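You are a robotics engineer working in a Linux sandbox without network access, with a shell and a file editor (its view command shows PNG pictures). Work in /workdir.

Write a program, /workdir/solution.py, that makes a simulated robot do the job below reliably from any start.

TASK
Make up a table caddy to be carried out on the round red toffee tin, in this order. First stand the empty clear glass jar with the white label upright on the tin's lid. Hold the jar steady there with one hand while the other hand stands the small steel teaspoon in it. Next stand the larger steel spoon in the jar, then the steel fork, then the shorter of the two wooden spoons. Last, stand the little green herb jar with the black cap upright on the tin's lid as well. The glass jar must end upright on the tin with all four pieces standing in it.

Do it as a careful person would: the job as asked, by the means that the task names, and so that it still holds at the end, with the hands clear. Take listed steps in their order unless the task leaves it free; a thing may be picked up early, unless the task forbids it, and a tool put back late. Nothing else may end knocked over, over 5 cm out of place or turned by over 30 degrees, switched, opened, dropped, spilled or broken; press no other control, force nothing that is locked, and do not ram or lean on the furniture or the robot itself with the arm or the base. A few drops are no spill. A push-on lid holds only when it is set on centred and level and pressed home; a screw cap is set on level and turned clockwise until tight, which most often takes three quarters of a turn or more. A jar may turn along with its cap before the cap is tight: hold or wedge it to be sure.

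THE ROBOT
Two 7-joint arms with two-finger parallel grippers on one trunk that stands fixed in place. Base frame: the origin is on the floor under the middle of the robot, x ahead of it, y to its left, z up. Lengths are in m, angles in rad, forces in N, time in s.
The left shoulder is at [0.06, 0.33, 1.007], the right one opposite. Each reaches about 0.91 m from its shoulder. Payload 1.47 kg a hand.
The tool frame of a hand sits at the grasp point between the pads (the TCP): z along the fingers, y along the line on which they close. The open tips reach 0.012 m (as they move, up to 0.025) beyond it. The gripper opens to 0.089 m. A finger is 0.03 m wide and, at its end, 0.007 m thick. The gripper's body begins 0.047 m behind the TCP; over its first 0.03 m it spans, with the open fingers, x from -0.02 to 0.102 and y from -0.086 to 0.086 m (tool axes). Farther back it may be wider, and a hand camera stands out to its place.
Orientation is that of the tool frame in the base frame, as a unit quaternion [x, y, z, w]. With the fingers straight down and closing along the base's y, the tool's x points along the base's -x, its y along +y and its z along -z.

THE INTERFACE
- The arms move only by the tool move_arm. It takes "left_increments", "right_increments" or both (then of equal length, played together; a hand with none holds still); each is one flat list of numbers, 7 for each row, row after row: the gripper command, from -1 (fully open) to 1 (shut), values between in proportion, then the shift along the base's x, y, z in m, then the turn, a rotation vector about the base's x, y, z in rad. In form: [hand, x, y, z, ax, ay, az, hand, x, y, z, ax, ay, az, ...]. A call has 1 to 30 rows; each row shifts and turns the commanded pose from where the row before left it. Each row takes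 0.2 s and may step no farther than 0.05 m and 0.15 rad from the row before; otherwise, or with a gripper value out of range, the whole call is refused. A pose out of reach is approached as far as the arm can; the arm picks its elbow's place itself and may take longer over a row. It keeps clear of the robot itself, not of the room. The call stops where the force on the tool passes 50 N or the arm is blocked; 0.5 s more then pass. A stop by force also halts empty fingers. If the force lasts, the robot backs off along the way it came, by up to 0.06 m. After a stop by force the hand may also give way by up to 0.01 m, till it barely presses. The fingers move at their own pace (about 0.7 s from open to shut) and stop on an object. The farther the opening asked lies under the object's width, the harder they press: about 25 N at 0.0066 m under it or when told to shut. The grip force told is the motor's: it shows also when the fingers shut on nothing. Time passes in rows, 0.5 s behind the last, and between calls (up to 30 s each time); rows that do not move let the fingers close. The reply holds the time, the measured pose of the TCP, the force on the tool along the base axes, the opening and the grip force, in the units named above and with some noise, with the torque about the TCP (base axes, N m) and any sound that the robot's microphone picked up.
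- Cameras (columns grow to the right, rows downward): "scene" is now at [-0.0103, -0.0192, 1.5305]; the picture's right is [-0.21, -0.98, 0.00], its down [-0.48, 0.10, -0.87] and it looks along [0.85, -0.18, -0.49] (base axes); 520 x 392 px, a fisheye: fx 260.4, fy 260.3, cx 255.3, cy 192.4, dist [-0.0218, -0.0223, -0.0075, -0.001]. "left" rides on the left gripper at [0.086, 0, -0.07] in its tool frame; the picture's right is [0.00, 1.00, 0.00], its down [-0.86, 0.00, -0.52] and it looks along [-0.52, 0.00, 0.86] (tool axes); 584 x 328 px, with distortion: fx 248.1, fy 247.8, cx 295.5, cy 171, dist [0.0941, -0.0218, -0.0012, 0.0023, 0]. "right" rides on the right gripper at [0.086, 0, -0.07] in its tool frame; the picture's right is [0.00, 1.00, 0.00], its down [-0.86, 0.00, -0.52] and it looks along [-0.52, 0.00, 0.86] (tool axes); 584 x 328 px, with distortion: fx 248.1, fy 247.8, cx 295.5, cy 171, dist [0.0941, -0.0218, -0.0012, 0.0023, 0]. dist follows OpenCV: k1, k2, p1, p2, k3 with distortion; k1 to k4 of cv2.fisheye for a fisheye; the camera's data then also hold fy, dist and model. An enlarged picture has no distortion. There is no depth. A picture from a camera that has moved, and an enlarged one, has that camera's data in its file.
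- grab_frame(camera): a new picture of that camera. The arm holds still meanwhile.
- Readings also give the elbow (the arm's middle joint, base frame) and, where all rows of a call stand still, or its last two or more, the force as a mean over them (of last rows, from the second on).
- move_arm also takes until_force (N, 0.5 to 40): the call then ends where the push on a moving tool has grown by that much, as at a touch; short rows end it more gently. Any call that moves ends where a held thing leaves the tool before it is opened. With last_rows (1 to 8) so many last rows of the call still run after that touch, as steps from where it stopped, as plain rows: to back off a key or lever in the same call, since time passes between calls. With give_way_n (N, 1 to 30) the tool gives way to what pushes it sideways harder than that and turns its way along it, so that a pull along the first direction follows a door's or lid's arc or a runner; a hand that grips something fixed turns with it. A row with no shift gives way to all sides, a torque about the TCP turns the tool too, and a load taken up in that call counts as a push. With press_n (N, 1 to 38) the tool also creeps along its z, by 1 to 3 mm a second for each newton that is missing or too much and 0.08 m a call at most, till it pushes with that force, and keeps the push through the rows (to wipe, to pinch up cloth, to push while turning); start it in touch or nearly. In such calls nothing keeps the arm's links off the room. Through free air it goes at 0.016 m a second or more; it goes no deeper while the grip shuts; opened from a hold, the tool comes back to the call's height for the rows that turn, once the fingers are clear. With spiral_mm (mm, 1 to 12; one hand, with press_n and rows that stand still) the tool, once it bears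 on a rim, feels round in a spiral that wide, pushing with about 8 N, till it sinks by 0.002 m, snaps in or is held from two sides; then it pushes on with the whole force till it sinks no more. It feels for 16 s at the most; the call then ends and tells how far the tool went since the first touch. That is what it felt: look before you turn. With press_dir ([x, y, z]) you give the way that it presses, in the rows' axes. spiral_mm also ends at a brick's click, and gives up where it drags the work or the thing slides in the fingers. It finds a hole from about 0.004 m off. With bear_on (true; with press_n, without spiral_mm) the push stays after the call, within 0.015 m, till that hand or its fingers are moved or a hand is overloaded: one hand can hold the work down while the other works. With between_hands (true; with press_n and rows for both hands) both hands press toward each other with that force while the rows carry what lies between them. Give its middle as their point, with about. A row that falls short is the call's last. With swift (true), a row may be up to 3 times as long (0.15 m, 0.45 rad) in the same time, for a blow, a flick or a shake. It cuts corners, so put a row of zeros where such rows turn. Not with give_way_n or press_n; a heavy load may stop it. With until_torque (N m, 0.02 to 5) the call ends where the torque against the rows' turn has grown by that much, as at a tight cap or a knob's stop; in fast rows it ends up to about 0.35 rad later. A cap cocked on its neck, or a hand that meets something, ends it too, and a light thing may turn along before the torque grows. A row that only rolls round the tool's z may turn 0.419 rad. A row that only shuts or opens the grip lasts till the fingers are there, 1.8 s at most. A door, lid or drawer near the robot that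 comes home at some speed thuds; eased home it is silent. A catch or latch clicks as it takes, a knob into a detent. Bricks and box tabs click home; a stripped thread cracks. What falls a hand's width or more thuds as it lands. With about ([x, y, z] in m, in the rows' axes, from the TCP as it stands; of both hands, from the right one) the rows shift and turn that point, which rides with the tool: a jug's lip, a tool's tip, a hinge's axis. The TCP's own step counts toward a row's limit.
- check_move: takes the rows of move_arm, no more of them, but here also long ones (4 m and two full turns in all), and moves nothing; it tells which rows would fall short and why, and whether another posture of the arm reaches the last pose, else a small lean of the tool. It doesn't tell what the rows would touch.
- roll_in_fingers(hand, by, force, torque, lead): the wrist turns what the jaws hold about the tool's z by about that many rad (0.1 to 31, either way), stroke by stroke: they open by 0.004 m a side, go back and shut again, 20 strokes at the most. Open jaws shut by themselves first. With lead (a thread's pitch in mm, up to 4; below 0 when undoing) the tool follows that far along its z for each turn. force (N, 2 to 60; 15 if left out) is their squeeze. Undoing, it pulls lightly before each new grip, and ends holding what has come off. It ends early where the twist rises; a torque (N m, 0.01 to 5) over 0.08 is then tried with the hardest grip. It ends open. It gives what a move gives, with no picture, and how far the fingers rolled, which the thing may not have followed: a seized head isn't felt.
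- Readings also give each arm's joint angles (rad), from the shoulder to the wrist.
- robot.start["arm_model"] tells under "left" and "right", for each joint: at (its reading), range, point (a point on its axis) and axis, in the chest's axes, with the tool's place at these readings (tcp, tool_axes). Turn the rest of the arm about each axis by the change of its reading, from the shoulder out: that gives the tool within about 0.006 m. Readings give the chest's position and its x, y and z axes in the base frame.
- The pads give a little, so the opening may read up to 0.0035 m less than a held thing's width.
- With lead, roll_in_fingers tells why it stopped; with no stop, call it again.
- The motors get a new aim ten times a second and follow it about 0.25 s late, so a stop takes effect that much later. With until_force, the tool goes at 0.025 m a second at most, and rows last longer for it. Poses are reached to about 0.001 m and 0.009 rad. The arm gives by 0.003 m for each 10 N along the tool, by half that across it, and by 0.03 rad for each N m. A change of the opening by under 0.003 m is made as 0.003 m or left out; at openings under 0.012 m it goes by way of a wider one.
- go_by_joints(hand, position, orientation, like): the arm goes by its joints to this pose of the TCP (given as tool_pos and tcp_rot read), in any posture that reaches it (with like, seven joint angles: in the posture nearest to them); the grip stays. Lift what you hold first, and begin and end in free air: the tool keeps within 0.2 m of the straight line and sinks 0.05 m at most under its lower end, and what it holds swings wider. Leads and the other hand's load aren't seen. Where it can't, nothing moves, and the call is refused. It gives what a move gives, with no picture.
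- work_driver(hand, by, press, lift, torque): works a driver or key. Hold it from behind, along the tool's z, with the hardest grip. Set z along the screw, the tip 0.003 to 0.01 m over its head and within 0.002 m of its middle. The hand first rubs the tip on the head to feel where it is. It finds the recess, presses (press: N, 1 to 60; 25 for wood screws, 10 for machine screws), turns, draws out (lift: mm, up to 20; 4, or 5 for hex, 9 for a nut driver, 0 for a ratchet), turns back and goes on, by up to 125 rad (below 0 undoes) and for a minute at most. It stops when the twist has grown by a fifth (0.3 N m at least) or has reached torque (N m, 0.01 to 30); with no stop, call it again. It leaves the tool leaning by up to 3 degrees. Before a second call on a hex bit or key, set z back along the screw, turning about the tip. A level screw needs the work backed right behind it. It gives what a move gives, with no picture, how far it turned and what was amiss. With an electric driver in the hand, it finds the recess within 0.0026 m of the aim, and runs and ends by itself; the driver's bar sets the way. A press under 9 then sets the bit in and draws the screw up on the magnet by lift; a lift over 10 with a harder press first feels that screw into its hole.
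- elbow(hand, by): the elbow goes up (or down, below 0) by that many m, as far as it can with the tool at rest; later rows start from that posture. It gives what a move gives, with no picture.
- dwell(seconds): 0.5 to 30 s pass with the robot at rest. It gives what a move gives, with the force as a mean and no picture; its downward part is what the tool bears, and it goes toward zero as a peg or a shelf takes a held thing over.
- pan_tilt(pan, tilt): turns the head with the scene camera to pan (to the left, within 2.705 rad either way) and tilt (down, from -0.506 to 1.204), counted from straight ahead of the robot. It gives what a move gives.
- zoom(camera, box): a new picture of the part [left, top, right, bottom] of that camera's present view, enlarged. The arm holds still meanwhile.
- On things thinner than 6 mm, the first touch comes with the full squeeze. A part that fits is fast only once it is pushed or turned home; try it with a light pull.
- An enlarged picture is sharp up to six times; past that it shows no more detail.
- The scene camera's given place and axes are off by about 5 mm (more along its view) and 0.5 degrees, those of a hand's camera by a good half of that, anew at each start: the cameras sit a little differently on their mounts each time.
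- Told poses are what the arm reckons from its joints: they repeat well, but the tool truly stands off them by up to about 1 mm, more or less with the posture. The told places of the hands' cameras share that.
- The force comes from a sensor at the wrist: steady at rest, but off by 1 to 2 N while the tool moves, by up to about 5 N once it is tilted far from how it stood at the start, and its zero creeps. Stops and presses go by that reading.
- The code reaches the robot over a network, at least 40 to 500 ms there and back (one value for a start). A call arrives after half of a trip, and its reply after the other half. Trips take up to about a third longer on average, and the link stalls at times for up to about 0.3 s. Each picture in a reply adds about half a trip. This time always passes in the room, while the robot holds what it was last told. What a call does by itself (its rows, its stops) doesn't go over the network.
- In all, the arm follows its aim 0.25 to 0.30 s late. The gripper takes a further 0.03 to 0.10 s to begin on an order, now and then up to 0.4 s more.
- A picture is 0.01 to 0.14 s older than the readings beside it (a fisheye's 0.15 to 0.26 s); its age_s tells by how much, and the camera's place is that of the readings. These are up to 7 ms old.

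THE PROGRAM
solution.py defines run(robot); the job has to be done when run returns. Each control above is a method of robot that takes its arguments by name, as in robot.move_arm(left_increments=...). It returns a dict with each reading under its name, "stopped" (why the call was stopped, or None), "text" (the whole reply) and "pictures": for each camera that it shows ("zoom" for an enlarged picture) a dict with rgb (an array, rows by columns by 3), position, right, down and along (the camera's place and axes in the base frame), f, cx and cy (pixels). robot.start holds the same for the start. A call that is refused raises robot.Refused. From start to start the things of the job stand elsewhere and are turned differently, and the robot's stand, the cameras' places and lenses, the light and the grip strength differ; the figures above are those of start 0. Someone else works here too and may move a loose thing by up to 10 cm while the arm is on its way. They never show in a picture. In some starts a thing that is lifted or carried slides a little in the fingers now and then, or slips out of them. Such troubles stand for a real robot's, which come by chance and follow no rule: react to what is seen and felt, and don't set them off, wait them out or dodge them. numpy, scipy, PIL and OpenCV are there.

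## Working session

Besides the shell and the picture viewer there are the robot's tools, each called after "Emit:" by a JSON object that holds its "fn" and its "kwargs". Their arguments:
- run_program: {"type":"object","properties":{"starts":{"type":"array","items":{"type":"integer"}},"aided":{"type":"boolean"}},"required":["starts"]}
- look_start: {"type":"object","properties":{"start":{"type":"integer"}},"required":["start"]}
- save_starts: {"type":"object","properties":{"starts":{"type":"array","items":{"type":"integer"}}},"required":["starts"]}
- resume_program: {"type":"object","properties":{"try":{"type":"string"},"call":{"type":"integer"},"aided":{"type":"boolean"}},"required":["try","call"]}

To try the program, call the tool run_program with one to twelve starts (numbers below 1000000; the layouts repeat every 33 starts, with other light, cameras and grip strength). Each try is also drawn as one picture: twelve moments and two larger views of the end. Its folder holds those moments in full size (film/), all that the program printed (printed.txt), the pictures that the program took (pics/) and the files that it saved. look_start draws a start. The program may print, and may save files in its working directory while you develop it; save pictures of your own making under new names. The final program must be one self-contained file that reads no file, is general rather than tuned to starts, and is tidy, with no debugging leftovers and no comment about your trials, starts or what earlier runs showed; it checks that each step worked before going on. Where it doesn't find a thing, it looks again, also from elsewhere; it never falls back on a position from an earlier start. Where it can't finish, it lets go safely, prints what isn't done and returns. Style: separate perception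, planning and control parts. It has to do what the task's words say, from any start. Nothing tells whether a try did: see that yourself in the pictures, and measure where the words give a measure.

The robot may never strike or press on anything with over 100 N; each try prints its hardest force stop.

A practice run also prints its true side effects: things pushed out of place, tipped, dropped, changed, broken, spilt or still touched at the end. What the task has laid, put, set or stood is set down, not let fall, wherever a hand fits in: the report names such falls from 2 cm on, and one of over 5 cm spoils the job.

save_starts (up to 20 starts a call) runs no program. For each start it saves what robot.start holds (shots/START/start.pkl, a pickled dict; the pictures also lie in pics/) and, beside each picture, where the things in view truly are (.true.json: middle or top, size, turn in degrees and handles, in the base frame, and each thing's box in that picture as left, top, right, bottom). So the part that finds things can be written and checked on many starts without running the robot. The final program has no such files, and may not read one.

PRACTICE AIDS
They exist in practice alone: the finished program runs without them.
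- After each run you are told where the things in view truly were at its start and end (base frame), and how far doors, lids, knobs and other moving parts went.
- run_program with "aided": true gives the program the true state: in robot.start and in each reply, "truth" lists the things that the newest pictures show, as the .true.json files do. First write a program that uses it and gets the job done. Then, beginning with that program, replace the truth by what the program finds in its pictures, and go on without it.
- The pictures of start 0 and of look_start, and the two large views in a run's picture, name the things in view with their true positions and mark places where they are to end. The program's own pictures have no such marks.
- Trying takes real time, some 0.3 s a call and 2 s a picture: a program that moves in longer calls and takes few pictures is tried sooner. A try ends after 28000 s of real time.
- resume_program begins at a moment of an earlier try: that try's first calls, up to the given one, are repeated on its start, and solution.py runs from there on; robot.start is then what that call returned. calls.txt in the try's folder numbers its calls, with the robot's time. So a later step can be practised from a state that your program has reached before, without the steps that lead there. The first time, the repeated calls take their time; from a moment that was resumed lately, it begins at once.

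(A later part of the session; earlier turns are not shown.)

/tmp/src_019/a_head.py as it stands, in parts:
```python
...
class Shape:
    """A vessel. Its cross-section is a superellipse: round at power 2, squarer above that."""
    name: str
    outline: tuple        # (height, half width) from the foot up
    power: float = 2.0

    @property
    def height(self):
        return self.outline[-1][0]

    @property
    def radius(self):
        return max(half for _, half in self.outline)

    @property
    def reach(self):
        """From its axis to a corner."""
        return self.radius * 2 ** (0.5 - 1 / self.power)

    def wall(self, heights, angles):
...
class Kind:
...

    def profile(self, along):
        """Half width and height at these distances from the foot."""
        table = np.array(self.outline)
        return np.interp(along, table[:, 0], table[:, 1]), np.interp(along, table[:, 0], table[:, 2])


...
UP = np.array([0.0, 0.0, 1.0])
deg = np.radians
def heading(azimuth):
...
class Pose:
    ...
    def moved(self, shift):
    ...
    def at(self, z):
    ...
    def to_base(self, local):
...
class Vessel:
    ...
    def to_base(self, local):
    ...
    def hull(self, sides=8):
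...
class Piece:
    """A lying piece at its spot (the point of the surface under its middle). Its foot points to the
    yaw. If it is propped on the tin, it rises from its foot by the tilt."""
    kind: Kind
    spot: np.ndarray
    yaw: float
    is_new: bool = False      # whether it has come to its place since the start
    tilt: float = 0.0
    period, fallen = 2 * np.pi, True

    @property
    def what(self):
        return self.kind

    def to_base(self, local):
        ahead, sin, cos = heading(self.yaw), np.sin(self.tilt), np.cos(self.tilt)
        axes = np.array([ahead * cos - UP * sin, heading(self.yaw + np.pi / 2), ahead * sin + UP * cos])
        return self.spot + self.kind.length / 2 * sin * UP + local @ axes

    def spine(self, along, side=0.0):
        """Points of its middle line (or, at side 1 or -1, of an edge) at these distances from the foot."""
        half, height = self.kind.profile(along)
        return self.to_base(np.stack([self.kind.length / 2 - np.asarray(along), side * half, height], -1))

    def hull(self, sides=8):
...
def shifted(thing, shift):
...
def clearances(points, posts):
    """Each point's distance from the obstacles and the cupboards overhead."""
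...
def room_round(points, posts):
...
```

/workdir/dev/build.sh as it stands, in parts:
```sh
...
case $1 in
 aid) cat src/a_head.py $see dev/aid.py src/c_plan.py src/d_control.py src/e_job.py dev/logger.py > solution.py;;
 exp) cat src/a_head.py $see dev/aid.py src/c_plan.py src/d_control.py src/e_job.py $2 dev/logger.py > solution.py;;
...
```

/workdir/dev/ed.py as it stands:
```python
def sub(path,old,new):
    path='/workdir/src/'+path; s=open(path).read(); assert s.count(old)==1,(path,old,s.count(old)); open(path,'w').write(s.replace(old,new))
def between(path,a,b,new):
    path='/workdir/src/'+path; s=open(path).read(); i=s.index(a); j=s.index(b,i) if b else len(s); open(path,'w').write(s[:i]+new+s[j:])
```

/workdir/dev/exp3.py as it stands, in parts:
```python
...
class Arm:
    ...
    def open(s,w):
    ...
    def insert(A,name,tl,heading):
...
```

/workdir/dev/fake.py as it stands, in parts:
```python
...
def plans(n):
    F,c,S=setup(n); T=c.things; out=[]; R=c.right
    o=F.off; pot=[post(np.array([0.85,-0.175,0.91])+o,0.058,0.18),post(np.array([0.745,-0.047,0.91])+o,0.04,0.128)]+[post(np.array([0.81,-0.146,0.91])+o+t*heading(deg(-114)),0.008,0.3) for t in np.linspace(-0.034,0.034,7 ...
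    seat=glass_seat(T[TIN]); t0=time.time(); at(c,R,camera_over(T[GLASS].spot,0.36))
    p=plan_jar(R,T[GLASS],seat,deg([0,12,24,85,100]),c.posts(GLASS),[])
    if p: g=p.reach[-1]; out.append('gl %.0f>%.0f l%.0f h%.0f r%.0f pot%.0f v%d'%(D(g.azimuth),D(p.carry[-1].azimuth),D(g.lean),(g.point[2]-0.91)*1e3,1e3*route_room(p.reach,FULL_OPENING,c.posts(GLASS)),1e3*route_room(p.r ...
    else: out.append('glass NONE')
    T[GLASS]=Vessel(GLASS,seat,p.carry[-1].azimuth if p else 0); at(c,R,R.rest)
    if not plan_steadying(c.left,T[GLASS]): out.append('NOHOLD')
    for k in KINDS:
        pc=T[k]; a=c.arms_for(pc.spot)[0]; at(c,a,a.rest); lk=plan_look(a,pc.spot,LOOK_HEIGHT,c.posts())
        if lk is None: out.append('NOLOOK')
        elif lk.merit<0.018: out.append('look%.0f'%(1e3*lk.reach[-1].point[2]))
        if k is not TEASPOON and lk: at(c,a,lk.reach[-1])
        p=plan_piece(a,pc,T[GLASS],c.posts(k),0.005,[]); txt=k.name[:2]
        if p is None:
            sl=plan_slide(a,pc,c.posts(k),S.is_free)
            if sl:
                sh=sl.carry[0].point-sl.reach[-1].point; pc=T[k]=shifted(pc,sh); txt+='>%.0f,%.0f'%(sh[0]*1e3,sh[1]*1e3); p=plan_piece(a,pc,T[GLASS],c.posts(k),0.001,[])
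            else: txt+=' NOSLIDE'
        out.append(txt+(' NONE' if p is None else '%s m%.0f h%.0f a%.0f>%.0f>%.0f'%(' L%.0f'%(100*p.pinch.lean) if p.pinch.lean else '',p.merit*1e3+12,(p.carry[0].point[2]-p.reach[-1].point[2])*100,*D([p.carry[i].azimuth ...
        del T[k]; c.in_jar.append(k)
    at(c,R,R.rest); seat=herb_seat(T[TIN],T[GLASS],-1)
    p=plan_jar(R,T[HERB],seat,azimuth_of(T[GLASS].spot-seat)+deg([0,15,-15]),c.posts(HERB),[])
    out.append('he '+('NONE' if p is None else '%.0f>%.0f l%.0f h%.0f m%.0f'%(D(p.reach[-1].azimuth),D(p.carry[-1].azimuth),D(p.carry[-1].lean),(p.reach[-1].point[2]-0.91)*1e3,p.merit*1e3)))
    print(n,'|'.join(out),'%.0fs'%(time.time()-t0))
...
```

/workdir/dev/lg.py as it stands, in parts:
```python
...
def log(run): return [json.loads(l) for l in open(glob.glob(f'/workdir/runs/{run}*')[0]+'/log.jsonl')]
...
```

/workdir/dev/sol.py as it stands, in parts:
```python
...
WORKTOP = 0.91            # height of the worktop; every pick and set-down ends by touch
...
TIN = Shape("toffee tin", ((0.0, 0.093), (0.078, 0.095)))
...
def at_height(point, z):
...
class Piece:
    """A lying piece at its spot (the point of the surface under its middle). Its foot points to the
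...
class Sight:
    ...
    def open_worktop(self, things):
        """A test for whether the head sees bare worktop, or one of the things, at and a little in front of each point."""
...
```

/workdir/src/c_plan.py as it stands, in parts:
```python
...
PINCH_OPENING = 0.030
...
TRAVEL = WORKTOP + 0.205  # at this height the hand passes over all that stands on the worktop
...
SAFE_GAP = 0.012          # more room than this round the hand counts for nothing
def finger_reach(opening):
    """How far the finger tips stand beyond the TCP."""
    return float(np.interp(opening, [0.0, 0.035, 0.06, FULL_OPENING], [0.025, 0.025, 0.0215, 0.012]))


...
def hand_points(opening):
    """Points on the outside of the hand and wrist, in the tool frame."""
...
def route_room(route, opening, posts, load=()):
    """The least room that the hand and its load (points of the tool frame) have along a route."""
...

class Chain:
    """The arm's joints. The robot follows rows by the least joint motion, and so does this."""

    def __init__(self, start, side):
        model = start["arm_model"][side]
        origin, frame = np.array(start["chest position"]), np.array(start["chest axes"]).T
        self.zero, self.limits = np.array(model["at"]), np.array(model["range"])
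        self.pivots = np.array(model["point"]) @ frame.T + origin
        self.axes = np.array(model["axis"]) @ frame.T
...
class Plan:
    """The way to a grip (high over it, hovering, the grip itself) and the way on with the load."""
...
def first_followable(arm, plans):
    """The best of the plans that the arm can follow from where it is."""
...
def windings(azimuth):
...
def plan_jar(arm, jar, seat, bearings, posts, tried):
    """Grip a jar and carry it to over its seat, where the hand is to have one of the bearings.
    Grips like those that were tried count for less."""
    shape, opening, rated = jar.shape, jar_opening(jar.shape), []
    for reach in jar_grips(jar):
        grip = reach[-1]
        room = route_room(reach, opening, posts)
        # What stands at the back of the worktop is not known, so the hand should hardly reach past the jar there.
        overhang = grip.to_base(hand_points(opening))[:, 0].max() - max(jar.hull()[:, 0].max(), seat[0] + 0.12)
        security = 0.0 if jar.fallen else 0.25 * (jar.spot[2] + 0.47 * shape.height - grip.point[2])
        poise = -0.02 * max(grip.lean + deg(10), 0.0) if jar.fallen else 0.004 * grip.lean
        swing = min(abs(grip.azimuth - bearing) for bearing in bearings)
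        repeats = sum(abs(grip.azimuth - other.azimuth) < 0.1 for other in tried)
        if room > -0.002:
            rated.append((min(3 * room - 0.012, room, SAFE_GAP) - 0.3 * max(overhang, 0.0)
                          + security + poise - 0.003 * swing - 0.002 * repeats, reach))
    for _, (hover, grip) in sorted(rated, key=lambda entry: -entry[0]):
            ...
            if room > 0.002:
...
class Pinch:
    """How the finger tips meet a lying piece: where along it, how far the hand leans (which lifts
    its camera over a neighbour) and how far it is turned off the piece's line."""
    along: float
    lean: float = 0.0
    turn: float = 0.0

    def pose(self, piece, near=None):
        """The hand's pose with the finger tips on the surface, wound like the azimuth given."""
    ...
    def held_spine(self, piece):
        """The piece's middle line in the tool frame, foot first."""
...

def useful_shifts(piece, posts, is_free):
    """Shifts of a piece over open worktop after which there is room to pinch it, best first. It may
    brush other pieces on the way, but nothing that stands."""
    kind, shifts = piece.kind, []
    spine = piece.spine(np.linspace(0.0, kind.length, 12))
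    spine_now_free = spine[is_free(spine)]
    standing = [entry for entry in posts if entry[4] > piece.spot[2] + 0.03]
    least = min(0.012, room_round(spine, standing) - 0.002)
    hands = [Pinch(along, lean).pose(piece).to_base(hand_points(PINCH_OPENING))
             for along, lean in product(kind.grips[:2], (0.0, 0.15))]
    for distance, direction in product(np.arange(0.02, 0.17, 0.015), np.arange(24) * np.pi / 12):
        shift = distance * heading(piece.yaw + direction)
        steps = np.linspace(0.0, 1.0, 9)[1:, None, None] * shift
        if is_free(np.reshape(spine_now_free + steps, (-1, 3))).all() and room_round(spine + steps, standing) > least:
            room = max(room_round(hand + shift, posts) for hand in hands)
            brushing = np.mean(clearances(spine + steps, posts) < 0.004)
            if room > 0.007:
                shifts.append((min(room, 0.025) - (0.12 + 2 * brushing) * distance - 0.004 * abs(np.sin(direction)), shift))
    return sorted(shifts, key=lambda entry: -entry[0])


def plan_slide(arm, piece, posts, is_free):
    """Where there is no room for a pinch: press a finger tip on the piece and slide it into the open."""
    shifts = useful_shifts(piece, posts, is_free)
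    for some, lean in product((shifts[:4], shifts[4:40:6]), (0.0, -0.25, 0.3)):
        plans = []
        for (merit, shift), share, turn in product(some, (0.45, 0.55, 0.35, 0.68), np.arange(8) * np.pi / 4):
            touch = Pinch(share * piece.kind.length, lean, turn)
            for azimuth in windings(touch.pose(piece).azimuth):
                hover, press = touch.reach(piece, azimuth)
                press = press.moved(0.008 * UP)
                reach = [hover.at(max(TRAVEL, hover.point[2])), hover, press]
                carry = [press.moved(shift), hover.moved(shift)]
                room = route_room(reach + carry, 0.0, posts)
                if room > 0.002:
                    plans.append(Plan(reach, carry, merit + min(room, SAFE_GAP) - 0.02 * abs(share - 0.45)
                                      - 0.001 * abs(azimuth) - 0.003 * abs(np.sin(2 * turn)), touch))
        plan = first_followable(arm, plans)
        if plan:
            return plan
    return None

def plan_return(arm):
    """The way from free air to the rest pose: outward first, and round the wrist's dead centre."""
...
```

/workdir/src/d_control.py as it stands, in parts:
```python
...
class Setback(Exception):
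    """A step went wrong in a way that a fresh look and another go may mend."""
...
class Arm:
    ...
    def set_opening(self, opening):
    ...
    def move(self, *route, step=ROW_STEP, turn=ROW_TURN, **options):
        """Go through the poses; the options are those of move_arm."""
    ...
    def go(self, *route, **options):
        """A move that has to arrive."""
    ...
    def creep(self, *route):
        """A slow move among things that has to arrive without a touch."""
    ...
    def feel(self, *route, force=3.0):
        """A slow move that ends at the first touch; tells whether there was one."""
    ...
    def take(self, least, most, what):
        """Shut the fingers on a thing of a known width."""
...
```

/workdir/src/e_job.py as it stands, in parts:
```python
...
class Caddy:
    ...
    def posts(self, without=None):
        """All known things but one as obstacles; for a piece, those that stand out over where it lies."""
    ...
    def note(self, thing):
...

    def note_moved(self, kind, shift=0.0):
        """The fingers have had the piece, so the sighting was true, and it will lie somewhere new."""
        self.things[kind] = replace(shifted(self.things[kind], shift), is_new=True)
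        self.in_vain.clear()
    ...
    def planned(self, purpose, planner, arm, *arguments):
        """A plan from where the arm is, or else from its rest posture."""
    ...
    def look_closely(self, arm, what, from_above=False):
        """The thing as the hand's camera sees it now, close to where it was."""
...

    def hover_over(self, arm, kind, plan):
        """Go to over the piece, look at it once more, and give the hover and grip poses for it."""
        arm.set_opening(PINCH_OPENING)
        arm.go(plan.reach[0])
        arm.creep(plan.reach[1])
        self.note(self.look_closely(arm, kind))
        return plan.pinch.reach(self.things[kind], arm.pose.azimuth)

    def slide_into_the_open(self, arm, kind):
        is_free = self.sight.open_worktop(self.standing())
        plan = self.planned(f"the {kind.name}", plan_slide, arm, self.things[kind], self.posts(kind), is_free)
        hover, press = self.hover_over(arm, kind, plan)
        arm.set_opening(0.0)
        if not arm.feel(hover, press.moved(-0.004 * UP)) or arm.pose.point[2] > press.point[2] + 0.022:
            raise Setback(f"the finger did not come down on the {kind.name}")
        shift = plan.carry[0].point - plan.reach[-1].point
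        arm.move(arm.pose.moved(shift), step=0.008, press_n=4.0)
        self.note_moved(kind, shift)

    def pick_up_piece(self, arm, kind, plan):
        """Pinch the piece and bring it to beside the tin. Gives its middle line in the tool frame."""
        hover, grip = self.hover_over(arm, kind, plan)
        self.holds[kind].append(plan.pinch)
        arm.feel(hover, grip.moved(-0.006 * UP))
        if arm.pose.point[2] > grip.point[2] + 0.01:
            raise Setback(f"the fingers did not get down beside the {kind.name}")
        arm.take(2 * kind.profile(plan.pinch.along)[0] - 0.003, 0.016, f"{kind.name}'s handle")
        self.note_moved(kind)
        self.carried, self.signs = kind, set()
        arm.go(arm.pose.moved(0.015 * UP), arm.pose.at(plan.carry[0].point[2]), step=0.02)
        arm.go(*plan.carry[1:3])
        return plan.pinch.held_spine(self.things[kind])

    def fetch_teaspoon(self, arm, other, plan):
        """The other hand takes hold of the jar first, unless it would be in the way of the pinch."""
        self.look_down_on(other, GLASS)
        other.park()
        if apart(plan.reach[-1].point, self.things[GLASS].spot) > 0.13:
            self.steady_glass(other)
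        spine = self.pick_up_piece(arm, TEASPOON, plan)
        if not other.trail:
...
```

```bash
cd /workdir/dev; cat mc.py; echo ----; cat mc2.py; python3 - <<'EOF'
from lg import *
for run,n in (('019_start126',125),('019_start113',90)):
    T={t['name']:t for e in log(run)[:n] for t in e.get('truth',[]) if 'centre' in t}
    print(run)
    for k,t in T.items():
        if t['centre'][0]<0.9 and abs(t['centre'][1])<0.45 and t['centre'][2]<1.3: print('  ',k,t['centre'],t.get('size'),t['yaw'],t.get('foot_top_z'))
EOF
```

```text
"""coverage of the planners for dropped pieces"""
import os; os.environ['OMP_NUM_THREADS']='1'; os.environ['OPENBLAS_NUM_THREADS']='1'
from fake import *
import multiprocessing as mp
def clutter(o):
    P=[post(np.array([x,y,0.91])+o,0.02,0.045 if x<0.65 else 0.07) for x in(0.64,0.68) for y in np.arange(0.17,0.46,0.025)]
    P+=[post(np.array([0.695,y,0.91])+o,0.02,0.12) for y in(0.03,0.055)]+[post(np.array([0.67,y,1.02])+o,0.03,0.08) for y in(0.02,0.045,0.07)]
    P+=[post(np.array([0.612,0.107,0.91])+o,0.025,0.036),post(np.array([0.85,-0.175,0.91])+o,0.058,0.18),post(np.array([0.745,-0.047,0.91])+o,0.04,0.128)]
    return P+[post(np.array([0.58,y,0.91])+o,0.025,0.025) for y in(0.33,0.36,0.39)]
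def one(i):
    rng=np.random.default_rng(i); n=int(rng.integers(33)); F,c,S=setup(n); T=c.things; k=KINDS[i%4]; o=F.off; U=clutter(o)
    T[GLASS]=Vessel(GLASS,glass_seat(T[TIN]),0.0)
    for j in KINDS[:i%4]: del T[j]; c.in_jar.append(j)
    base=T[k]; mid=base.spot+([0.05,-0.03,0] if k is TEASPOON else 0)
    while True:
        far=rng.random()<0.5; p=Piece(k,(at_height(T[GLASS].spot,WORKTOP)+[0,(-1 if k is TEASPOON else 1)*0.17,0] if far else mid)+np.r_[rng.normal(0,0.06 if far else 0.03,2),0],rng.uniform(0,6.28) if far else base.yaw+rng.normal(0,0.5))
        if room_round(p.hull(12),c.posts(k)+U)>-0.003 and p.spot[0]-o[0]>0.365: break
    def is_free(P):
        x,y=(P-o)[:,:2].T; return (x>0.37)&(y>-0.215)&(y<0.45)&(clearances(P,U)>0.005)
    T[k]=p; res=''; t0=time.time(); worst=1; sh=np.zeros(3)
    for rep in range(3):
        a=c.arms_for(T[k].spot)[0]; at(c,a,a.rest); pl=plan_piece(a,T[k],T[GLASS],c.posts(k),0.001 if rep else 0.005,[])
        if pl is None:
            b=c.left if a is c.right else c.right
        if pl: res+='P'; worst=min(worst,route_room(pl.reach,PINCH_OPENING,U),route_room(pl.carry,0.01,U)); break
        sl=plan_slide(a,T[k],c.posts(k),is_free)
        if not sl: res+='x'; break
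        res+='s'; worst=min(worst,route_room(sl.reach+sl.carry,0.0,U)); d=sl.carry[0].point-sl.reach[-1].point; sh+=d; T[k]=shifted(T[k],d)
    return res,k.name,p.spine([0,k.length])-o,T[TIN].spot-o,worst,time.time()-t0,sh,i
if __name__=='__main__':
    with mp.Pool(2) as P: O=P.map(one,range(int(sys.argv[1])),4)
    import collections
    for k in KINDS: print(k.name,dict(collections.Counter(o[0] for o in O if o[1]==k.name)),'clutter hits',sum(o[4]<0 for o in O if o[1]==k.name))
    print('time',np.round(np.percentile([o[5] for o in O],[50,90,100]),1),'fails',[o[7] for o in O if o[0][-1]!='P'][:30])
    im=np.full((520,1000,3),255,np.uint8); px=lambda p:(int(500-p[1]*1000),int(820-p[0]*1000))
    for u in clutter(np.zeros(3)): cv2.circle(im,px(u),int(u[2]*1000),(200,200,200),-1)
    cv2.circle(im,px((0.48,-0.03)),95,(0,0,200),1); cv2.line(im,px((0.345,-1)),px((0.345,1)),(0,0,0)); cv2.line(im,px((0,-0.235)),px((1,-0.235)),(0,0,0))
    for o in O:
        if o[0][-1]!='P' or o[4]<0:
            col=(0,0,255) if o[0][-1]!='P' else (255,100,0); cv2.line(im,px(o[2][0]),px(o[2][1]),col,1,cv2.LINE_AA); cv2.circle(im,px(o[2][0]),4,col,-1); cv2.putText(im,str(o[7]),px(o[2][1]),0,0.4,col)
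    cv2.imwrite('/tmp/s.png',im)
----
"""coverage for pieces on the lid"""
from mc import *
def two(i):
    rng=np.random.default_rng(i); n=int(rng.integers(33)); F,c,S=setup(n); T=c.things; k=KINDS[i%4]; o=F.off; U=clutter(o)
    T[GLASS]=Vessel(GLASS,glass_seat(T[TIN]),0.0)
    for j in KINDS[:i%4]: del T[j]; c.in_jar.append(j)
    while True:
        p=Piece(k,at_height(T[TIN].spot,LID)+np.r_[rng.uniform(-.08,.08,2),0],rng.uniform(0,6.28))
        if apart(p.spot,T[TIN].spot)<0.075 and room_round(p.hull(12),T[GLASS].posts()+T[SALT].posts())>-0.003: break
    T[k]=p; res=''
    for rep in range(3):
        a=c.arms_for(T[k].spot)[0]; at(c,a,a.rest); pl=plan_piece(a,T[k],T[GLASS],c.posts(k),0.001 if rep else 0.005,[])
        if pl: res+='P'; break
        sl=plan_slide(a,T[k],c.posts(k),lambda P:np.ones(len(P),bool))
        if not sl: res+='x'; break
        res+='s'; d=sl.carry[0].point-sl.reach[-1].point; T[k]=shifted(T[k],d)
        if apart(T[k].spot,T[TIN].spot)>0.085: res+='F'; break
    return res,k.name
if __name__=='__main__':
    import collections
    with mp.Pool(2) as P: O=P.map(two,range(int(sys.argv[1])),4)
    for k in KINDS: print(k.name,dict(collections.Counter(o[0] for o in O if o[1]==k.name)))
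019_start126
   glass jar [0.502, -0.074, 1.045] [0.084, 0.084, 0.114] -88.0 [0.988, 1.102]
   tin of toffees [0.49, -0.099, 0.949] [0.19, 0.19, 0.078] -172.0 [0.91, 0.988]
   teaspoon [0.501, -0.076, 1.052] [0.14, 0.029, 0.014] -123.0 [0.988, 1.116]
   spoon [0.613, -0.08, 0.919] [0.189, 0.039, 0.018] 120.0 [0.905, 0.933]
   fork [0.51, 0.171, 0.921] [0.195, 0.025, 0.022] -87.0 [0.91, 0.932]
   short wooden spoon [0.39, 0.15, 0.916] [0.04, 0.013, 0.246] 0.0 [0.91, 0.923]
   spice jar [0.374, -0.25, 0.959] [0.039, 0.039, 0.098] 146.0 [0.91, 1.008]
   blender plug [0.612, 0.057, 0.927] [0.036, 0.036, 0.071] -58.0 [0.9, 0.954]
   salt lid [0.679, -0.113, 1.048] [0.068, 0.067, 0.014] -141.0 [1.041, 1.056]
   salt canister [0.678, -0.113, 0.981] [0.062, 0.062, 0.142] -141.0 [0.91, 1.053]Traceback (most recent call last):
  File "<stdin>", line 6, in <module>
KeyError: 'yaw'
```

```bash
cd /workdir/dev; cat > /tmp/e2.py <<'EOF'
import sys; sys.path.insert(0,'/workdir/dev')
from ed import *
# no propped pieces
sub('a_head.py','''    """A lying piece at its spot (the point of the surface under its middle). Its foot points to the
    yaw. If it is propped on the tin, it rises from its foot by the tilt."""''','''    """A lying piece at its spot (the point of the surface under its middle). Its foot points to the yaw."""''')
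sub('a_head.py','''    tilt: float = 0.0
''','')
between('a_head.py','''        ahead, sin, cos = heading(self.yaw), np.sin(self.tilt)''','''
    def spine''','''        return self.spot + local @ np.array([heading(self.yaw), heading(self.yaw + np.pi / 2), UP])
''')
sub('a_head.py','''    def profile(self, along):''','''    @property
    def handle(self):
        """The stretch of the handle that the fingers can take, from the head outward."""
        return (self.neck - 0.025, 0.02) if self.wooden else (self.neck + 0.022, self.length - 0.012)

    def profile(self, along):''')
sub('c_plan.py','''    its camera over a neighbour) and how far it is turned off the piece's line."""
    along: float
    lean: float = 0.0
    turn: float = 0.0
''','''    its camera over a neighbour) and how far it is turned off the piece's line. Turned across the
    piece, the tips are shut and only press on it."""
    along: float
    lean: float = 0.0
    turn: float = 0.0

    @property
    def is_press(self):
        return self.turn not in (0.0, np.pi)
''')
between('c_plan.py','def useful_shifts','def plan_return','''def useful_shifts(piece, posts, is_free):
    """Shifts of a piece over open worktop after which there is room to pinch it, best first, with
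    their merits. It may brush other pieces on the way, but nothing that stands."""
    kind, shifts = piece.kind, []
    spine = piece.spine(np.linspace(0.0, kind.length, 12))
    spine_now_free = spine[is_free(spine)]
    standing = [entry for entry in posts if entry[4] > piece.spot[2] + 0.03]
    least = min(0.012, room_round(spine, standing) - 0.004)
    hands = [Pinch(along, lean).pose(piece).to_base(hand_points(PINCH_OPENING))
             for along, lean in product(kind.grips[:2], (0.0, 0.15))]
    for distance, direction in product(0.02 * 1.2 ** np.arange(15), np.arange(24) * np.pi / 12):
        shift = distance * heading(piece.yaw + direction)
        steps = np.linspace(0.0, 1.0, 11)[1:, None, None] * shift
        if is_free(np.reshape(spine_now_free + steps, (-1, 3))).all() and room_round(spine + steps, standing) > least:
            room = max(room_round(hand + shift, posts) for hand in hands)
            brushing = np.mean(clearances(spine + steps, posts) < 0.004)
            if room > 0.007:
                shifts.append((min(room, 0.025) - (0.12 + 2 * brushing) * distance - 0.004 * abs(np.sin(direction)), shift))
    return sorted(shifts, key=lambda entry: -entry[0])


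def slide_holds(piece, posts, tried):
    """The holds by which a piece can be slid, best first, with their merits: a pinch on the handle
    with the camera to either side, or a press across it, best near its middle."""
    kind, holds = piece.kind, []
    pinches = product(np.linspace(*kind.handle, 4), (0.0, np.pi))
    presses = product(np.array([0.17, 0.35, 0.45, 0.55, 0.68, 0.85]) * kind.length, deg([90, -90, 65, -65, 115, -115]))
    for (along, turn), lean in product([*pinches, *presses], (0.0, 0.15, -0.15, 0.35, -0.35, 0.6)):
        hold = Pinch(along, lean, turn)
        reach, opening = hold.reach(piece), 0.0 if hold.is_press else PINCH_OPENING
        room = route_room(reach, opening, posts)
        if room > 0.002:
            doubt = 0.02 * abs(along / kind.length - 0.45) + 0.01 * abs(np.cos(turn)) if hold.is_press else 0.005
            repeats = sum(other.turn == turn and abs(other.along - along) < 0.025 for other in tried)
            holds.append((-doubt - 0.015 * abs(lean) - 0.008 * repeats
                          - 0.1 * overhang(reach[-1], opening, piece.hull()[:, 0].max()), hold, room))
    return sorted(holds, key=lambda entry: -entry[0] - min(entry[2], SAFE_GAP))


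def plan_slide(arm, piece, posts, is_free, tried):
    """Where there is no room for a pinch that lets the piece be stood up: slide it into the open."""
    shifts, holds = useful_shifts(piece, posts, is_free), slide_holds(piece, posts, tried)
    for first, some_shifts in product(range(0, len(holds), 12), (shifts[:4], shifts[4::len(shifts) // 16 + 1])):
        plans = []
        for (worth, hold, _), (merit, shift) in product(holds[first:first + 12], some_shifts):
            hover, grip = hold.reach(piece)
            grip = grip.moved(0.008 * hold.is_press * UP)
            way = [hover.at(max(TRAVEL, hover.point[2])), hover, grip, grip.moved(shift), hover.moved(shift)]
            room = route_room(way, 0.0 if hold.is_press else PINCH_OPENING, posts)
            for azimuth in windings(grip.azimuth) * (room > 0.002):
                wound = [replace(pose, azimuth=azimuth) for pose in way]
                plans.append(Plan(wound[:3], wound[3:], worth + merit + min(room, SAFE_GAP) - 0.001 * abs(azimuth), hold))
        plan = first_followable(arm, plans)
        if plan:
            return plan
    return None


''')
sub('c_plan.py','''class Chain:''','''def overhang(pose, opening, limit):
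    """How far the hand reaches past a limit toward the back of the worktop. What stands there is not known."""
    return max(pose.to_base(hand_points(opening))[:, 0].max() - limit, 0.0)


class Chain:''')
sub('c_plan.py','''        # What stands at the back of the worktop is not known, so the hand should hardly reach past the jar there.
        overhang = grip.to_base(hand_points(opening))[:, 0].max() - max(jar.hull()[:, 0].max(), seat[0] + 0.12)
''','''        risk = 0.3 * overhang(grip, opening, max(jar.hull()[:, 0].max(), seat[0] + 0.12))
''')
sub('c_plan.py','''            rated.append((min(3 * room - 0.012, room, SAFE_GAP) - 0.3 * max(overhang, 0.0)
                          + security''','''            rated.append((min(3 * room - 0.012, room, SAFE_GAP) - risk
                          + security''')
sub('c_plan.py','''    return float(np.interp(opening, [0.0, 0.035''','''    return float(np.interp(opening, [0.0, 0.035''')
sub('e_job.py','''    def note_moved(self, kind, shift=0.0):
        """The fingers have had the piece, so the sighting was true, and it will lie somewhere new."""
        self.things[kind] = replace(shifted(self.things[kind], shift), is_new=True)''','''    def note_moved(self, kind):
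        """The fingers have had the piece, so the sighting was true, and it may lie somewhere new."""
        self.things[kind] = replace(self.things[kind], is_new=True)''')
between('e_job.py','    def hover_over','    def fetch_teaspoon','''    def hover_over(self, arm, kind, plan):
        """Go to over the piece, look at it once more, and give the hover and grip poses for it."""
        self.holds[kind].append(plan.pinch)
        arm.set_opening(PINCH_OPENING)
        arm.go(plan.reach[0])
        arm.creep(plan.reach[1])
        self.note(self.look_closely(arm, kind))
        return plan.pinch.reach(self.things[kind], arm.pose.azimuth)

    def pinch_piece(self, arm, kind, plan):
        hover, grip = self.hover_over(arm, kind, plan)
        arm.feel(hover, grip.moved(-0.006 * UP))
        if arm.pose.point[2] > grip.point[2] + 0.01:
            raise Setback(f"the fingers did not get down beside the {kind.name}")
        arm.take(2 * kind.profile(plan.pinch.along)[0] - 0.003, 0.016, f"{kind.name}'s handle")
        self.note_moved(kind)

    def press_on_piece(self, arm, kind, plan):
        hover, press = self.hover_over(arm, kind, plan)
        arm.set_opening(0.0)
        if not arm.feel(hover, press.moved(-0.004 * UP)) or arm.pose.point[2] > press.point[2] + 0.022:
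            raise Setback(f"the finger did not come down on the {kind.name}")
        self.note_moved(kind)

    def slide_into_the_open(self, arm, kind):
        is_free = self.sight.open_worktop(self.standing())
        plan = self.planned(f"the {kind.name}", plan_slide, arm, self.things[kind], self.posts(kind), is_free, self.holds[kind])
        shift = plan.carry[0].point - plan.reach[-1].point
        if plan.pinch.is_press:
            self.press_on_piece(arm, kind, plan)
            arm.move(arm.pose.moved(shift), step=0.008, press_n=4.0)
        else:
            self.pinch_piece(arm, kind, plan)
            arm.feel(arm.pose.moved(0.002 * UP), arm.pose.moved(0.002 * UP + shift), force=6.0)

    def pick_up_piece(self, arm, kind, plan):
        """Pinch the piece and bring it to beside the tin. Gives its middle line in the tool frame."""
        self.pinch_piece(arm, kind, plan)
        self.carried, self.signs = kind, set()
        arm.go(arm.pose.moved(0.015 * UP), arm.pose.at(plan.carry[0].point[2]), step=0.02)
        arm.go(*plan.carry[1:3])
        return plan.pinch.held_spine(self.things[kind])

''')
EOF
python3 /tmp/e2.py; ./build.sh log
sed -i 's/plan_slide(a,pc,c.posts(k),S.is_free)/plan_slide(a,pc,c.posts(k),S.is_free,[])/; s/txt+=.>%.0f,%.0f.%(sh\[0\]\*1e3,sh\[1\]\*1e3)/txt+=">%.0f,%.0f(%.0f %.0f %.0f)"%(sh[0]*1e3,sh[1]*1e3,sl.pinch.along*1e3,D(sl.pinch.lean),D(sl.pinch.turn))/' fake.py
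sed -i 's/plan_slide(a,T\[k\],c.posts(k),is_free)/plan_slide(a,T[k],c.posts(k),is_free,[])/' mc.py
sed -i 's/lambda P:np.ones(len(P),bool))/lambda P:np.ones(len(P),bool),[])/' mc2.py
export OMP_NUM_THREADS=1; (python3 fake.py $(seq 0 2 32) > /tmp/f0.txt &); python3 fake.py $(seq 1 2 32) > /tmp/f1.txt; sleep 15; cat /tmp/f0.txt /tmp/f1.txt | sort -n | awk -F'|' '{s=$1; sub(/ gl.*/,"",s); o=s; for(i=2;i<=NF;i++) if($i ~ /^te|NO|>.*\(/) o=o"|"$i; print o}'
```

```text
0|te>86,0(63 0 90) m33 h9 a180>80>62
1|te>86,0(63 0 90) m33 h9 a180>80>62
2|te>86,0(63 0 90) m33 h9 a180>80>62
3|te>83,-24(63 0 90) m33 h9 a179>80>62
4|te L30 m34 h9 a156>76>62
5|te>86,0(63 0 90) m33 h9 a180>80>62
6|te>86,0(63 0 90) m33 h9 a180>80>62
7|te m33 h13 a-5>52>62
8|te>72,0(63 0 90) m33 h9 a180>80>62
9|te>149,0(63 0 90) m33 h9 a180>80>62
10|te>86,0(63 0 90) m33 h9 a180>80>62
11|te>149,0(63 -9 90) m33 h9 a180>80>62
12|te>86,0(63 0 90) m33 h9 a180>80>62
13|te>86,0(63 0 90) m33 h9 a180>80>62
14|te>86,0(63 0 90) m33 h9 a180>80>62
15|te m33 h13 a23>56>62
16|te>86,0(63 0 90) m33 h9 a180>80>62
17|te>86,0(63 0 90) m33 h9 a180>80>62
18|te m34 h9 a3>53>62
19|te>86,0(63 0 90) m33 h9 a180>80>62
20|te>86,0(63 0 90) m33 h9 a180>80>62
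21|te>86,0(63 0 90) m33 h9 a180>80>62
22|te m34 h9 a-8>51>62
23|te>86,0(63 0 90) m33 h9 a180>80>62
24|te m34 h9 a6>54>62
25|te>86,0(63 0 90) m33 h9 a180>80>62
26|te>10,33(63 0 -90) m32 h13 a-32>48>62
27|te m34 h9 a-7>52>62
28|te m34 h9 a10>54>62
29|te>103,-2(63 0 90) L15 m34 h9 a164>77>62
30|te>86,0(63 0 90) m33 h9 a180>80>62
31|te m34 h9 a9>54>62
32|te>86,0(63 0 90) m33 h9 a180>80>62
```

```bash
cd /workdir/dev; python3 - <<'EOF'
s=open('mc.py').read()
s=s.replace("""        if room_round(p.hull(12)""","""        if len(sys.argv)>2: p=Piece(k,at_height(T[TIN].spot,WORKTOP)+rng.uniform(0.1,0.2)*heading(rng.uniform(-1.3,1.3)),rng.uniform(0,6.28))
        if room_round(p.hull(12)""")
s=s.replace("res+='s'; worst=min(worst,route_room(sl.reach+sl.carry,0.0,U))","res+='s' if sl.pinch.is_press else 'd'; worst=min(worst,route_room(sl.reach+sl.carry,0.0 if sl.pinch.is_press else 0.03,U))")
open('mc.py','w').write(s)
EOF
time python3 mc.py 100 behind; cp /tmp/s.png /tmp/s_behind.png
```

```text
teaspoon {'P': 15, 'x': 5, 'sP': 4, 'sdd': 1} clutter hits 2
spoon {'P': 12, 'x': 4, 'sP': 7, 'sss': 2} clutter hits 10
fork {'P': 14, 'x': 3, 'sP': 8} clutter hits 7
short wooden spoon {'dP': 3, 'sP': 4, 'P': 14, 'x': 4} clutter hits 4
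time [ 0.8  3.4 71.6] fails [4, 6, 8, 9, 17, 28, 33, 40, 43, 45, 46, 52, 53, 56, 57, 59, 62, 71, 91]
real	2m34.446s
user	4m41.881s
sys	0m19.407s
```

View /tmp/s_behind.png

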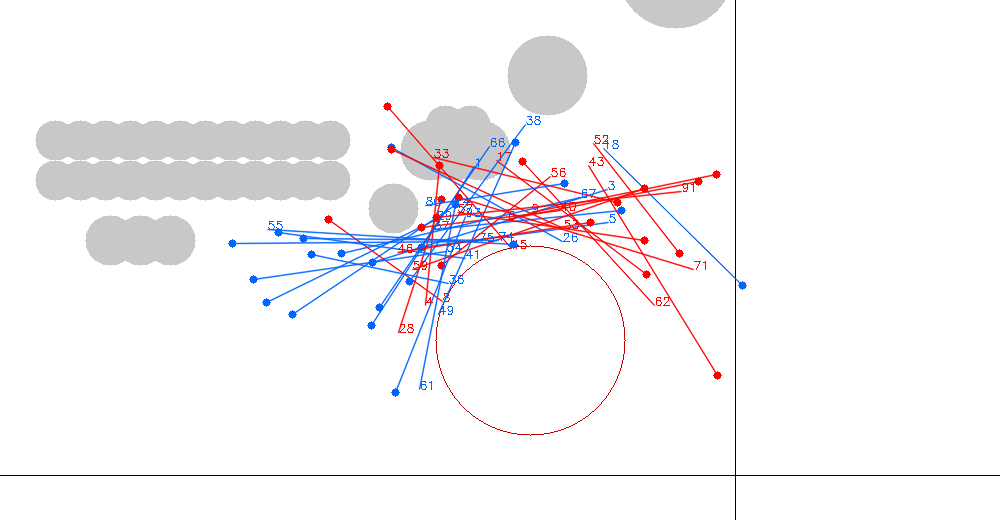

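```bash
cd /workdir/dev; python3 - <<'EOF'
from ed import *
sub('c_plan.py','product(range(0, len(holds), 12), (shifts[:4]','product((0, 12, 24), (shifts[:4]')
EOF
./build.sh log
```

```text
(no output)
```

Emit:
{"fn": "run_program", "kwargs": {"starts": [126,113,115], "aided": true}}

```text
start 126: the program ran to its end; ended at 469 s after 191 calls; force stops 0; side effects: none; picture: runs/020_start126/film.png
truly, at the start (base frame, m): glass jar middle [0.734, -0.236, 0.967], turned -98.0 degrees; tin of toffees middle [0.49, -0.099, 0.949], turned -172.0 degrees; teaspoon middle [0.546, -0.247, 0.917], turned 173.0 degrees; glass jar top [0.734, -0.236, 0.914], turned -98.0 degrees; spoon middle [0.455, 0.14, 0.919], turned -90.0 degrees; fork middle [0.51, 0.171, 0.921], turned -87.0 degrees; short wooden spoon middle [0.39, 0.15, 0.916], turned 0.0 degrees; spice jar middle [0.374, -0.25, 0.959], turned 146.0 degrees; blender plug middle [0.612, 0.057, 0.927], turned -58.0 degrees; salt lid middle [0.678, -0.112, 1.048], turned -142.0 degrees; salt canister middle [0.678, -0.112, 0.981], turned -142.0 degrees
truly, at the end (base frame, m): glass jar middle [0.516, -0.086, 1.045], turned -95.0 degrees; tin of toffees middle [0.49, -0.099, 0.949], turned -172.0 degrees; teaspoon middle [0.52, -0.095, 1.053], turned -146.0 degrees; glass jar top [0.516, -0.086, 0.992], turned -95.0 degrees; spoon middle [0.537, -0.099, 1.078], turned 100.0 degrees; fork middle [0.505, -0.101, 1.079], turned 97.0 degrees; short wooden spoon middle [0.521, -0.113, 1.102], turned 47.0 degrees; spice jar middle [0.468, -0.148, 1.037], turned 150.0 degrees; front left ring knob middle [0.364, -0.452, 0.812], turned to 0.0 degrees (shut 0.0, open 180.0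); scouring sponge middle [0.58, 0.31, 0.924]; front right ring knob middle [0.364, -0.524, 0.812], turned to 0.0 degrees (shut 0.0, open 180.0); rear left ring knob middle [0.364, -0.596, 0.812], turned to 0.0 degrees (shut 0.0, open 180.0); apricot middle [0.643, 0.316, 0.949], turned -90.0 degrees; tomato middle [0.67, 0.357, 0.955], turned 160.0 degrees; tomato middle [0.654, 0.274, 0.954], turned 110.0 degrees; rear right ring knob middle [0.364, -0.668, 0.812], turned to 0.0 degrees (shut 0.0, open 180.0)
truly, parts that move: cutlery drawer slides from 0 (shut) to 370 (open) mm: 0 at the start, 0 to 0 on the way, 0 at the end; front left ring knob turns from 0 (shut) to 180 (open) degrees: 0 at the start, 0 to 0 on the way, 0 at the end; front right ring knob turns from 0 (shut) to 180 (open) degrees: 0 at the start, 0 to 0 on the way, 0 at the end; rear left ring knob turns from 0 (shut) to 180 (open) degrees: 0 at the start, 0 to 0 on the way, 0 at the end; rear right ring knob turns from 0 (shut) to 180 (open) degrees: 0 at the start, 0 to 0 on the way, 0 at the end; blender button slides from 0 (shut) to 2 (open) mm: -0 at the start, -0 to -0 on the way, -0 at the end; utensil drawer slides from 0 (shut) to 370 (open) mm: 0 at the start, 0 to 0 on the way, 0 at the end
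Setback: the glass jar has moved.
The caddy is made up.

start 113: the program ran to its end; ended at 509 s after 208 calls; force stops 0; side effects: none; picture: runs/020_start113/film.png
truly, at the start (base frame, m): glass jar middle [0.637, -0.172, 0.967], turned 159.0 degrees; tin of toffees middle [0.43, -0.03, 0.949], turned -90.0 degrees; teaspoon middle [0.48, -0.18, 0.917], turned 0.0 degrees; glass jar top [0.637, -0.172, 0.914], turned 159.0 degrees; spoon middle [0.401, 0.249, 0.919], turned 94.0 degrees; fork middle [0.47, 0.2, 0.921], turned -90.0 degrees; short wooden spoon middle [0.34, 0.2, 0.916], turned 0.0 degrees; spice jar middle [0.371, -0.169, 0.959], turned 31.0 degrees; salt lid middle [0.628, -0.062, 1.048], turned -142.0 degrees; blender plug middle [0.562, 0.107, 0.927], turned -58.0 degrees; tomato middle [0.707, 0.19, 1.12], turned 61.0 degrees
truly, at the end (base frame, m): glass jar middle [0.45, -0.018, 1.045], turned -166.0 degrees; tin of toffees middle [0.43, -0.03, 0.949], turned -90.0 degrees; teaspoon middle [0.465, -0.006, 1.054], turned -67.0 degrees; glass jar top [0.45, -0.018, 0.992], turned -166.0 degrees; spoon middle [0.472, -0.027, 1.078], turned 132.0 degrees; fork middle [0.452, -0.032, 1.077], turned 122.0 degrees; short wooden spoon middle [0.461, -0.038, 1.107], turned 23.0 degrees; spice jar middle [0.406, -0.072, 1.037], turned 17.0 degrees; scouring sponge middle [0.53, 0.36, 0.924]; apricot middle [0.593, 0.366, 0.949], turned -90.0 degrees; front left ring knob middle [0.314, -0.402, 0.812], turned to 0.0 degrees (shut 0.0, open 180.0); front right ring knob middle [0.314, -0.474, 0.812], turned to 0.0 degrees (shut 0.0, open 180.0); tomato middle [0.62, 0.407, 0.955], turned 160.0 degrees; tomato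 middle [0.604, 0.324, 0.954], turned 110.0 degrees; rear left ring knob middle [0.314, -0.546, 0.812], turned to 0.0 degrees (shut 0.0, open 180.0); rear right ring knob middle [0.314, -0.618, 0.812], turned to 0.0 degrees (shut 0.0, open 180.0)
truly, parts that move: hood fan button slides from 0 (shut) to 2 (open) mm: -0 at the start, -0 to -0 on the way, -0 at the end; hood light button slides from 0 (shut) to 2 (open) mm: -0 at the start, -0 to -0 on the way, -0 at the end; front left ring knob turns from 0 (shut) to 180 (open) degrees: 0 at the start, 0 to 0 on the way, 0 at the end; front right ring knob turns from 0 (shut) to 180 (open) degrees: 0 at the start, 0 to 0 on the way, 0 at the end; rear left ring knob turns from 0 (shut) to 180 (open) degrees: 0 at the start, 0 to 0 on the way, 0 at the end; rear right ring knob turns from 0 (shut) to 180 (open) degrees: 0 at the start, 0 to 0 on the way, 0 at the end; blender button slides from 0 (shut) to 2 (open) mm: -0 at the start, -0 to -0 on the way, -0 at the end; utensil drawer slides from 0 (shut) to 370 (open) mm: 0 at the start, 0 to 0 on the way, 0 at the end
Setback: the right hand lost its load.
The caddy is made up.

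start 115: the program ran to its end; ended at 546 s after 268 calls; force stops 0; side effects: turner was pushed out of place; wooden spoon was pushed out of place; whisk was pushed out of place; grater was pushed out of place; picture: runs/020_start115/film.png
truly, at the start (base frame, m): glass jar middle [0.734, -0.136, 0.967], turned -98.0 degrees; tin of toffees middle [0.48, 0.02, 0.949], turned -90.0 degrees; teaspoon middle [0.53, -0.13, 0.917], turned 0.0 degrees; spoon middle [0.455, 0.24, 0.919], turned -90.0 degrees; fork middle [0.523, 0.339, 0.921], turned -88.0 degrees; short wooden spoon middle [0.39, 0.25, 0.916], turned 0.0 degrees; spice jar middle [0.367, -0.126, 0.959], turned -5.0 degrees; hood fan button middle [0.48, -0.25, 1.655], slid to -0.0 (shut 0.0, open 0.002); hood light button middle [0.48, -0.31, 1.655], slid to -0.0 (shut 0.0, open 0.002)
truly, at the end (base frame, m): glass jar middle [0.738, -0.116, 0.967], turned -103.0 degrees; tin of toffees middle [0.48, 0.02, 0.949], turned -90.0 degrees; teaspoon middle [0.53, -0.13, 0.917], turned 0.0 degrees; spoon middle [0.455, 0.24, 0.919], turned -90.0 degrees; fork middle [0.523, 0.339, 0.921], turned -88.0 degrees; short wooden spoon middle [0.39, 0.25, 0.916], turned 0.0 degrees; spice jar middle [0.367, -0.126, 0.959], turned -5.0 degrees; scouring sponge middle [0.58, 0.41, 0.924]; front right ring knob middle [0.364, -0.424, 0.812], turned to 0.0 degrees (shut 0.0, open 180.0); front left ring knob middle [0.364, -0.352, 0.812], turned to 0.0 degrees (shut 0.0, open 180.0); rear left ring knob middle [0.364, -0.496, 0.812], turned to 0.0 degrees (shut 0.0, open 180.0); rear right ring knob middle [0.364, -0.568, 0.812], turned to 0.0 degrees (shut 0.0, open 180.0);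 apricot middle [0.643, 0.416, 0.949], turned -90.0 degrees; tomato middle [0.654, 0.374, 0.954], turned 110.0 degrees; tomato middle [0.67, 0.457, 0.955], turned 160.0 degrees; oven heat knob middle [0.364, -0.64, 0.812], turned to 0.0 degrees (shut 0.0, open 220.0)
truly, parts that move: hood fan button slides from 0 (shut) to 2 (open) mm: -0 at the start, -0 to -0 on the way, -0 at the end; hood light button slides from 0 (shut) to 2 (open) mm: -0 at the start, -0 to -0 on the way, -0 at the end; front right ring knob turns from 0 (shut) to 180 (open) degrees: 0 at the start, 0 to 0 on the way, 0 at the end; front left ring knob turns from 0 (shut) to 180 (open) degrees: 0 at the start, 0 to 0 on the way, 0 at the end; rear left ring knob turns from 0 (shut) to 180 (open) degrees: 0 at the start, 0 to 0 on the way, 0 at the end; rear right ring knob turns from 0 (shut) to 180 (open) degrees: 0 at the start, 0 to 0 on the way, 0 at the end; oven heat knob turns from 0 (shut) to 220 (open) degrees: 0 at the start, 0 to 0 on the way, 0 at the end; blender button slides from 0 (shut) to 2 (open) mm: -0 at the start, -0 to -0 on the way, -0 at the end
Setback: the right hand lost its load.
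Setback: the right hand lost its load.
Setback: the right hand was stopped or fell short.
Setback: the glass jar is not where it was seen.
Setback: the glass jar is not where it was seen.
Setback: the glass jar is not where it was seen.
Setback: the glass jar is not where it was seen.
Setback: there is no way to look from above.
Setback: the glass jar is not where it was seen.
Setback: the glass jar is not where it was seen.
Not in place: glass jar, teaspoon, spoon, fork, short wooden spoon, herb jar.
```

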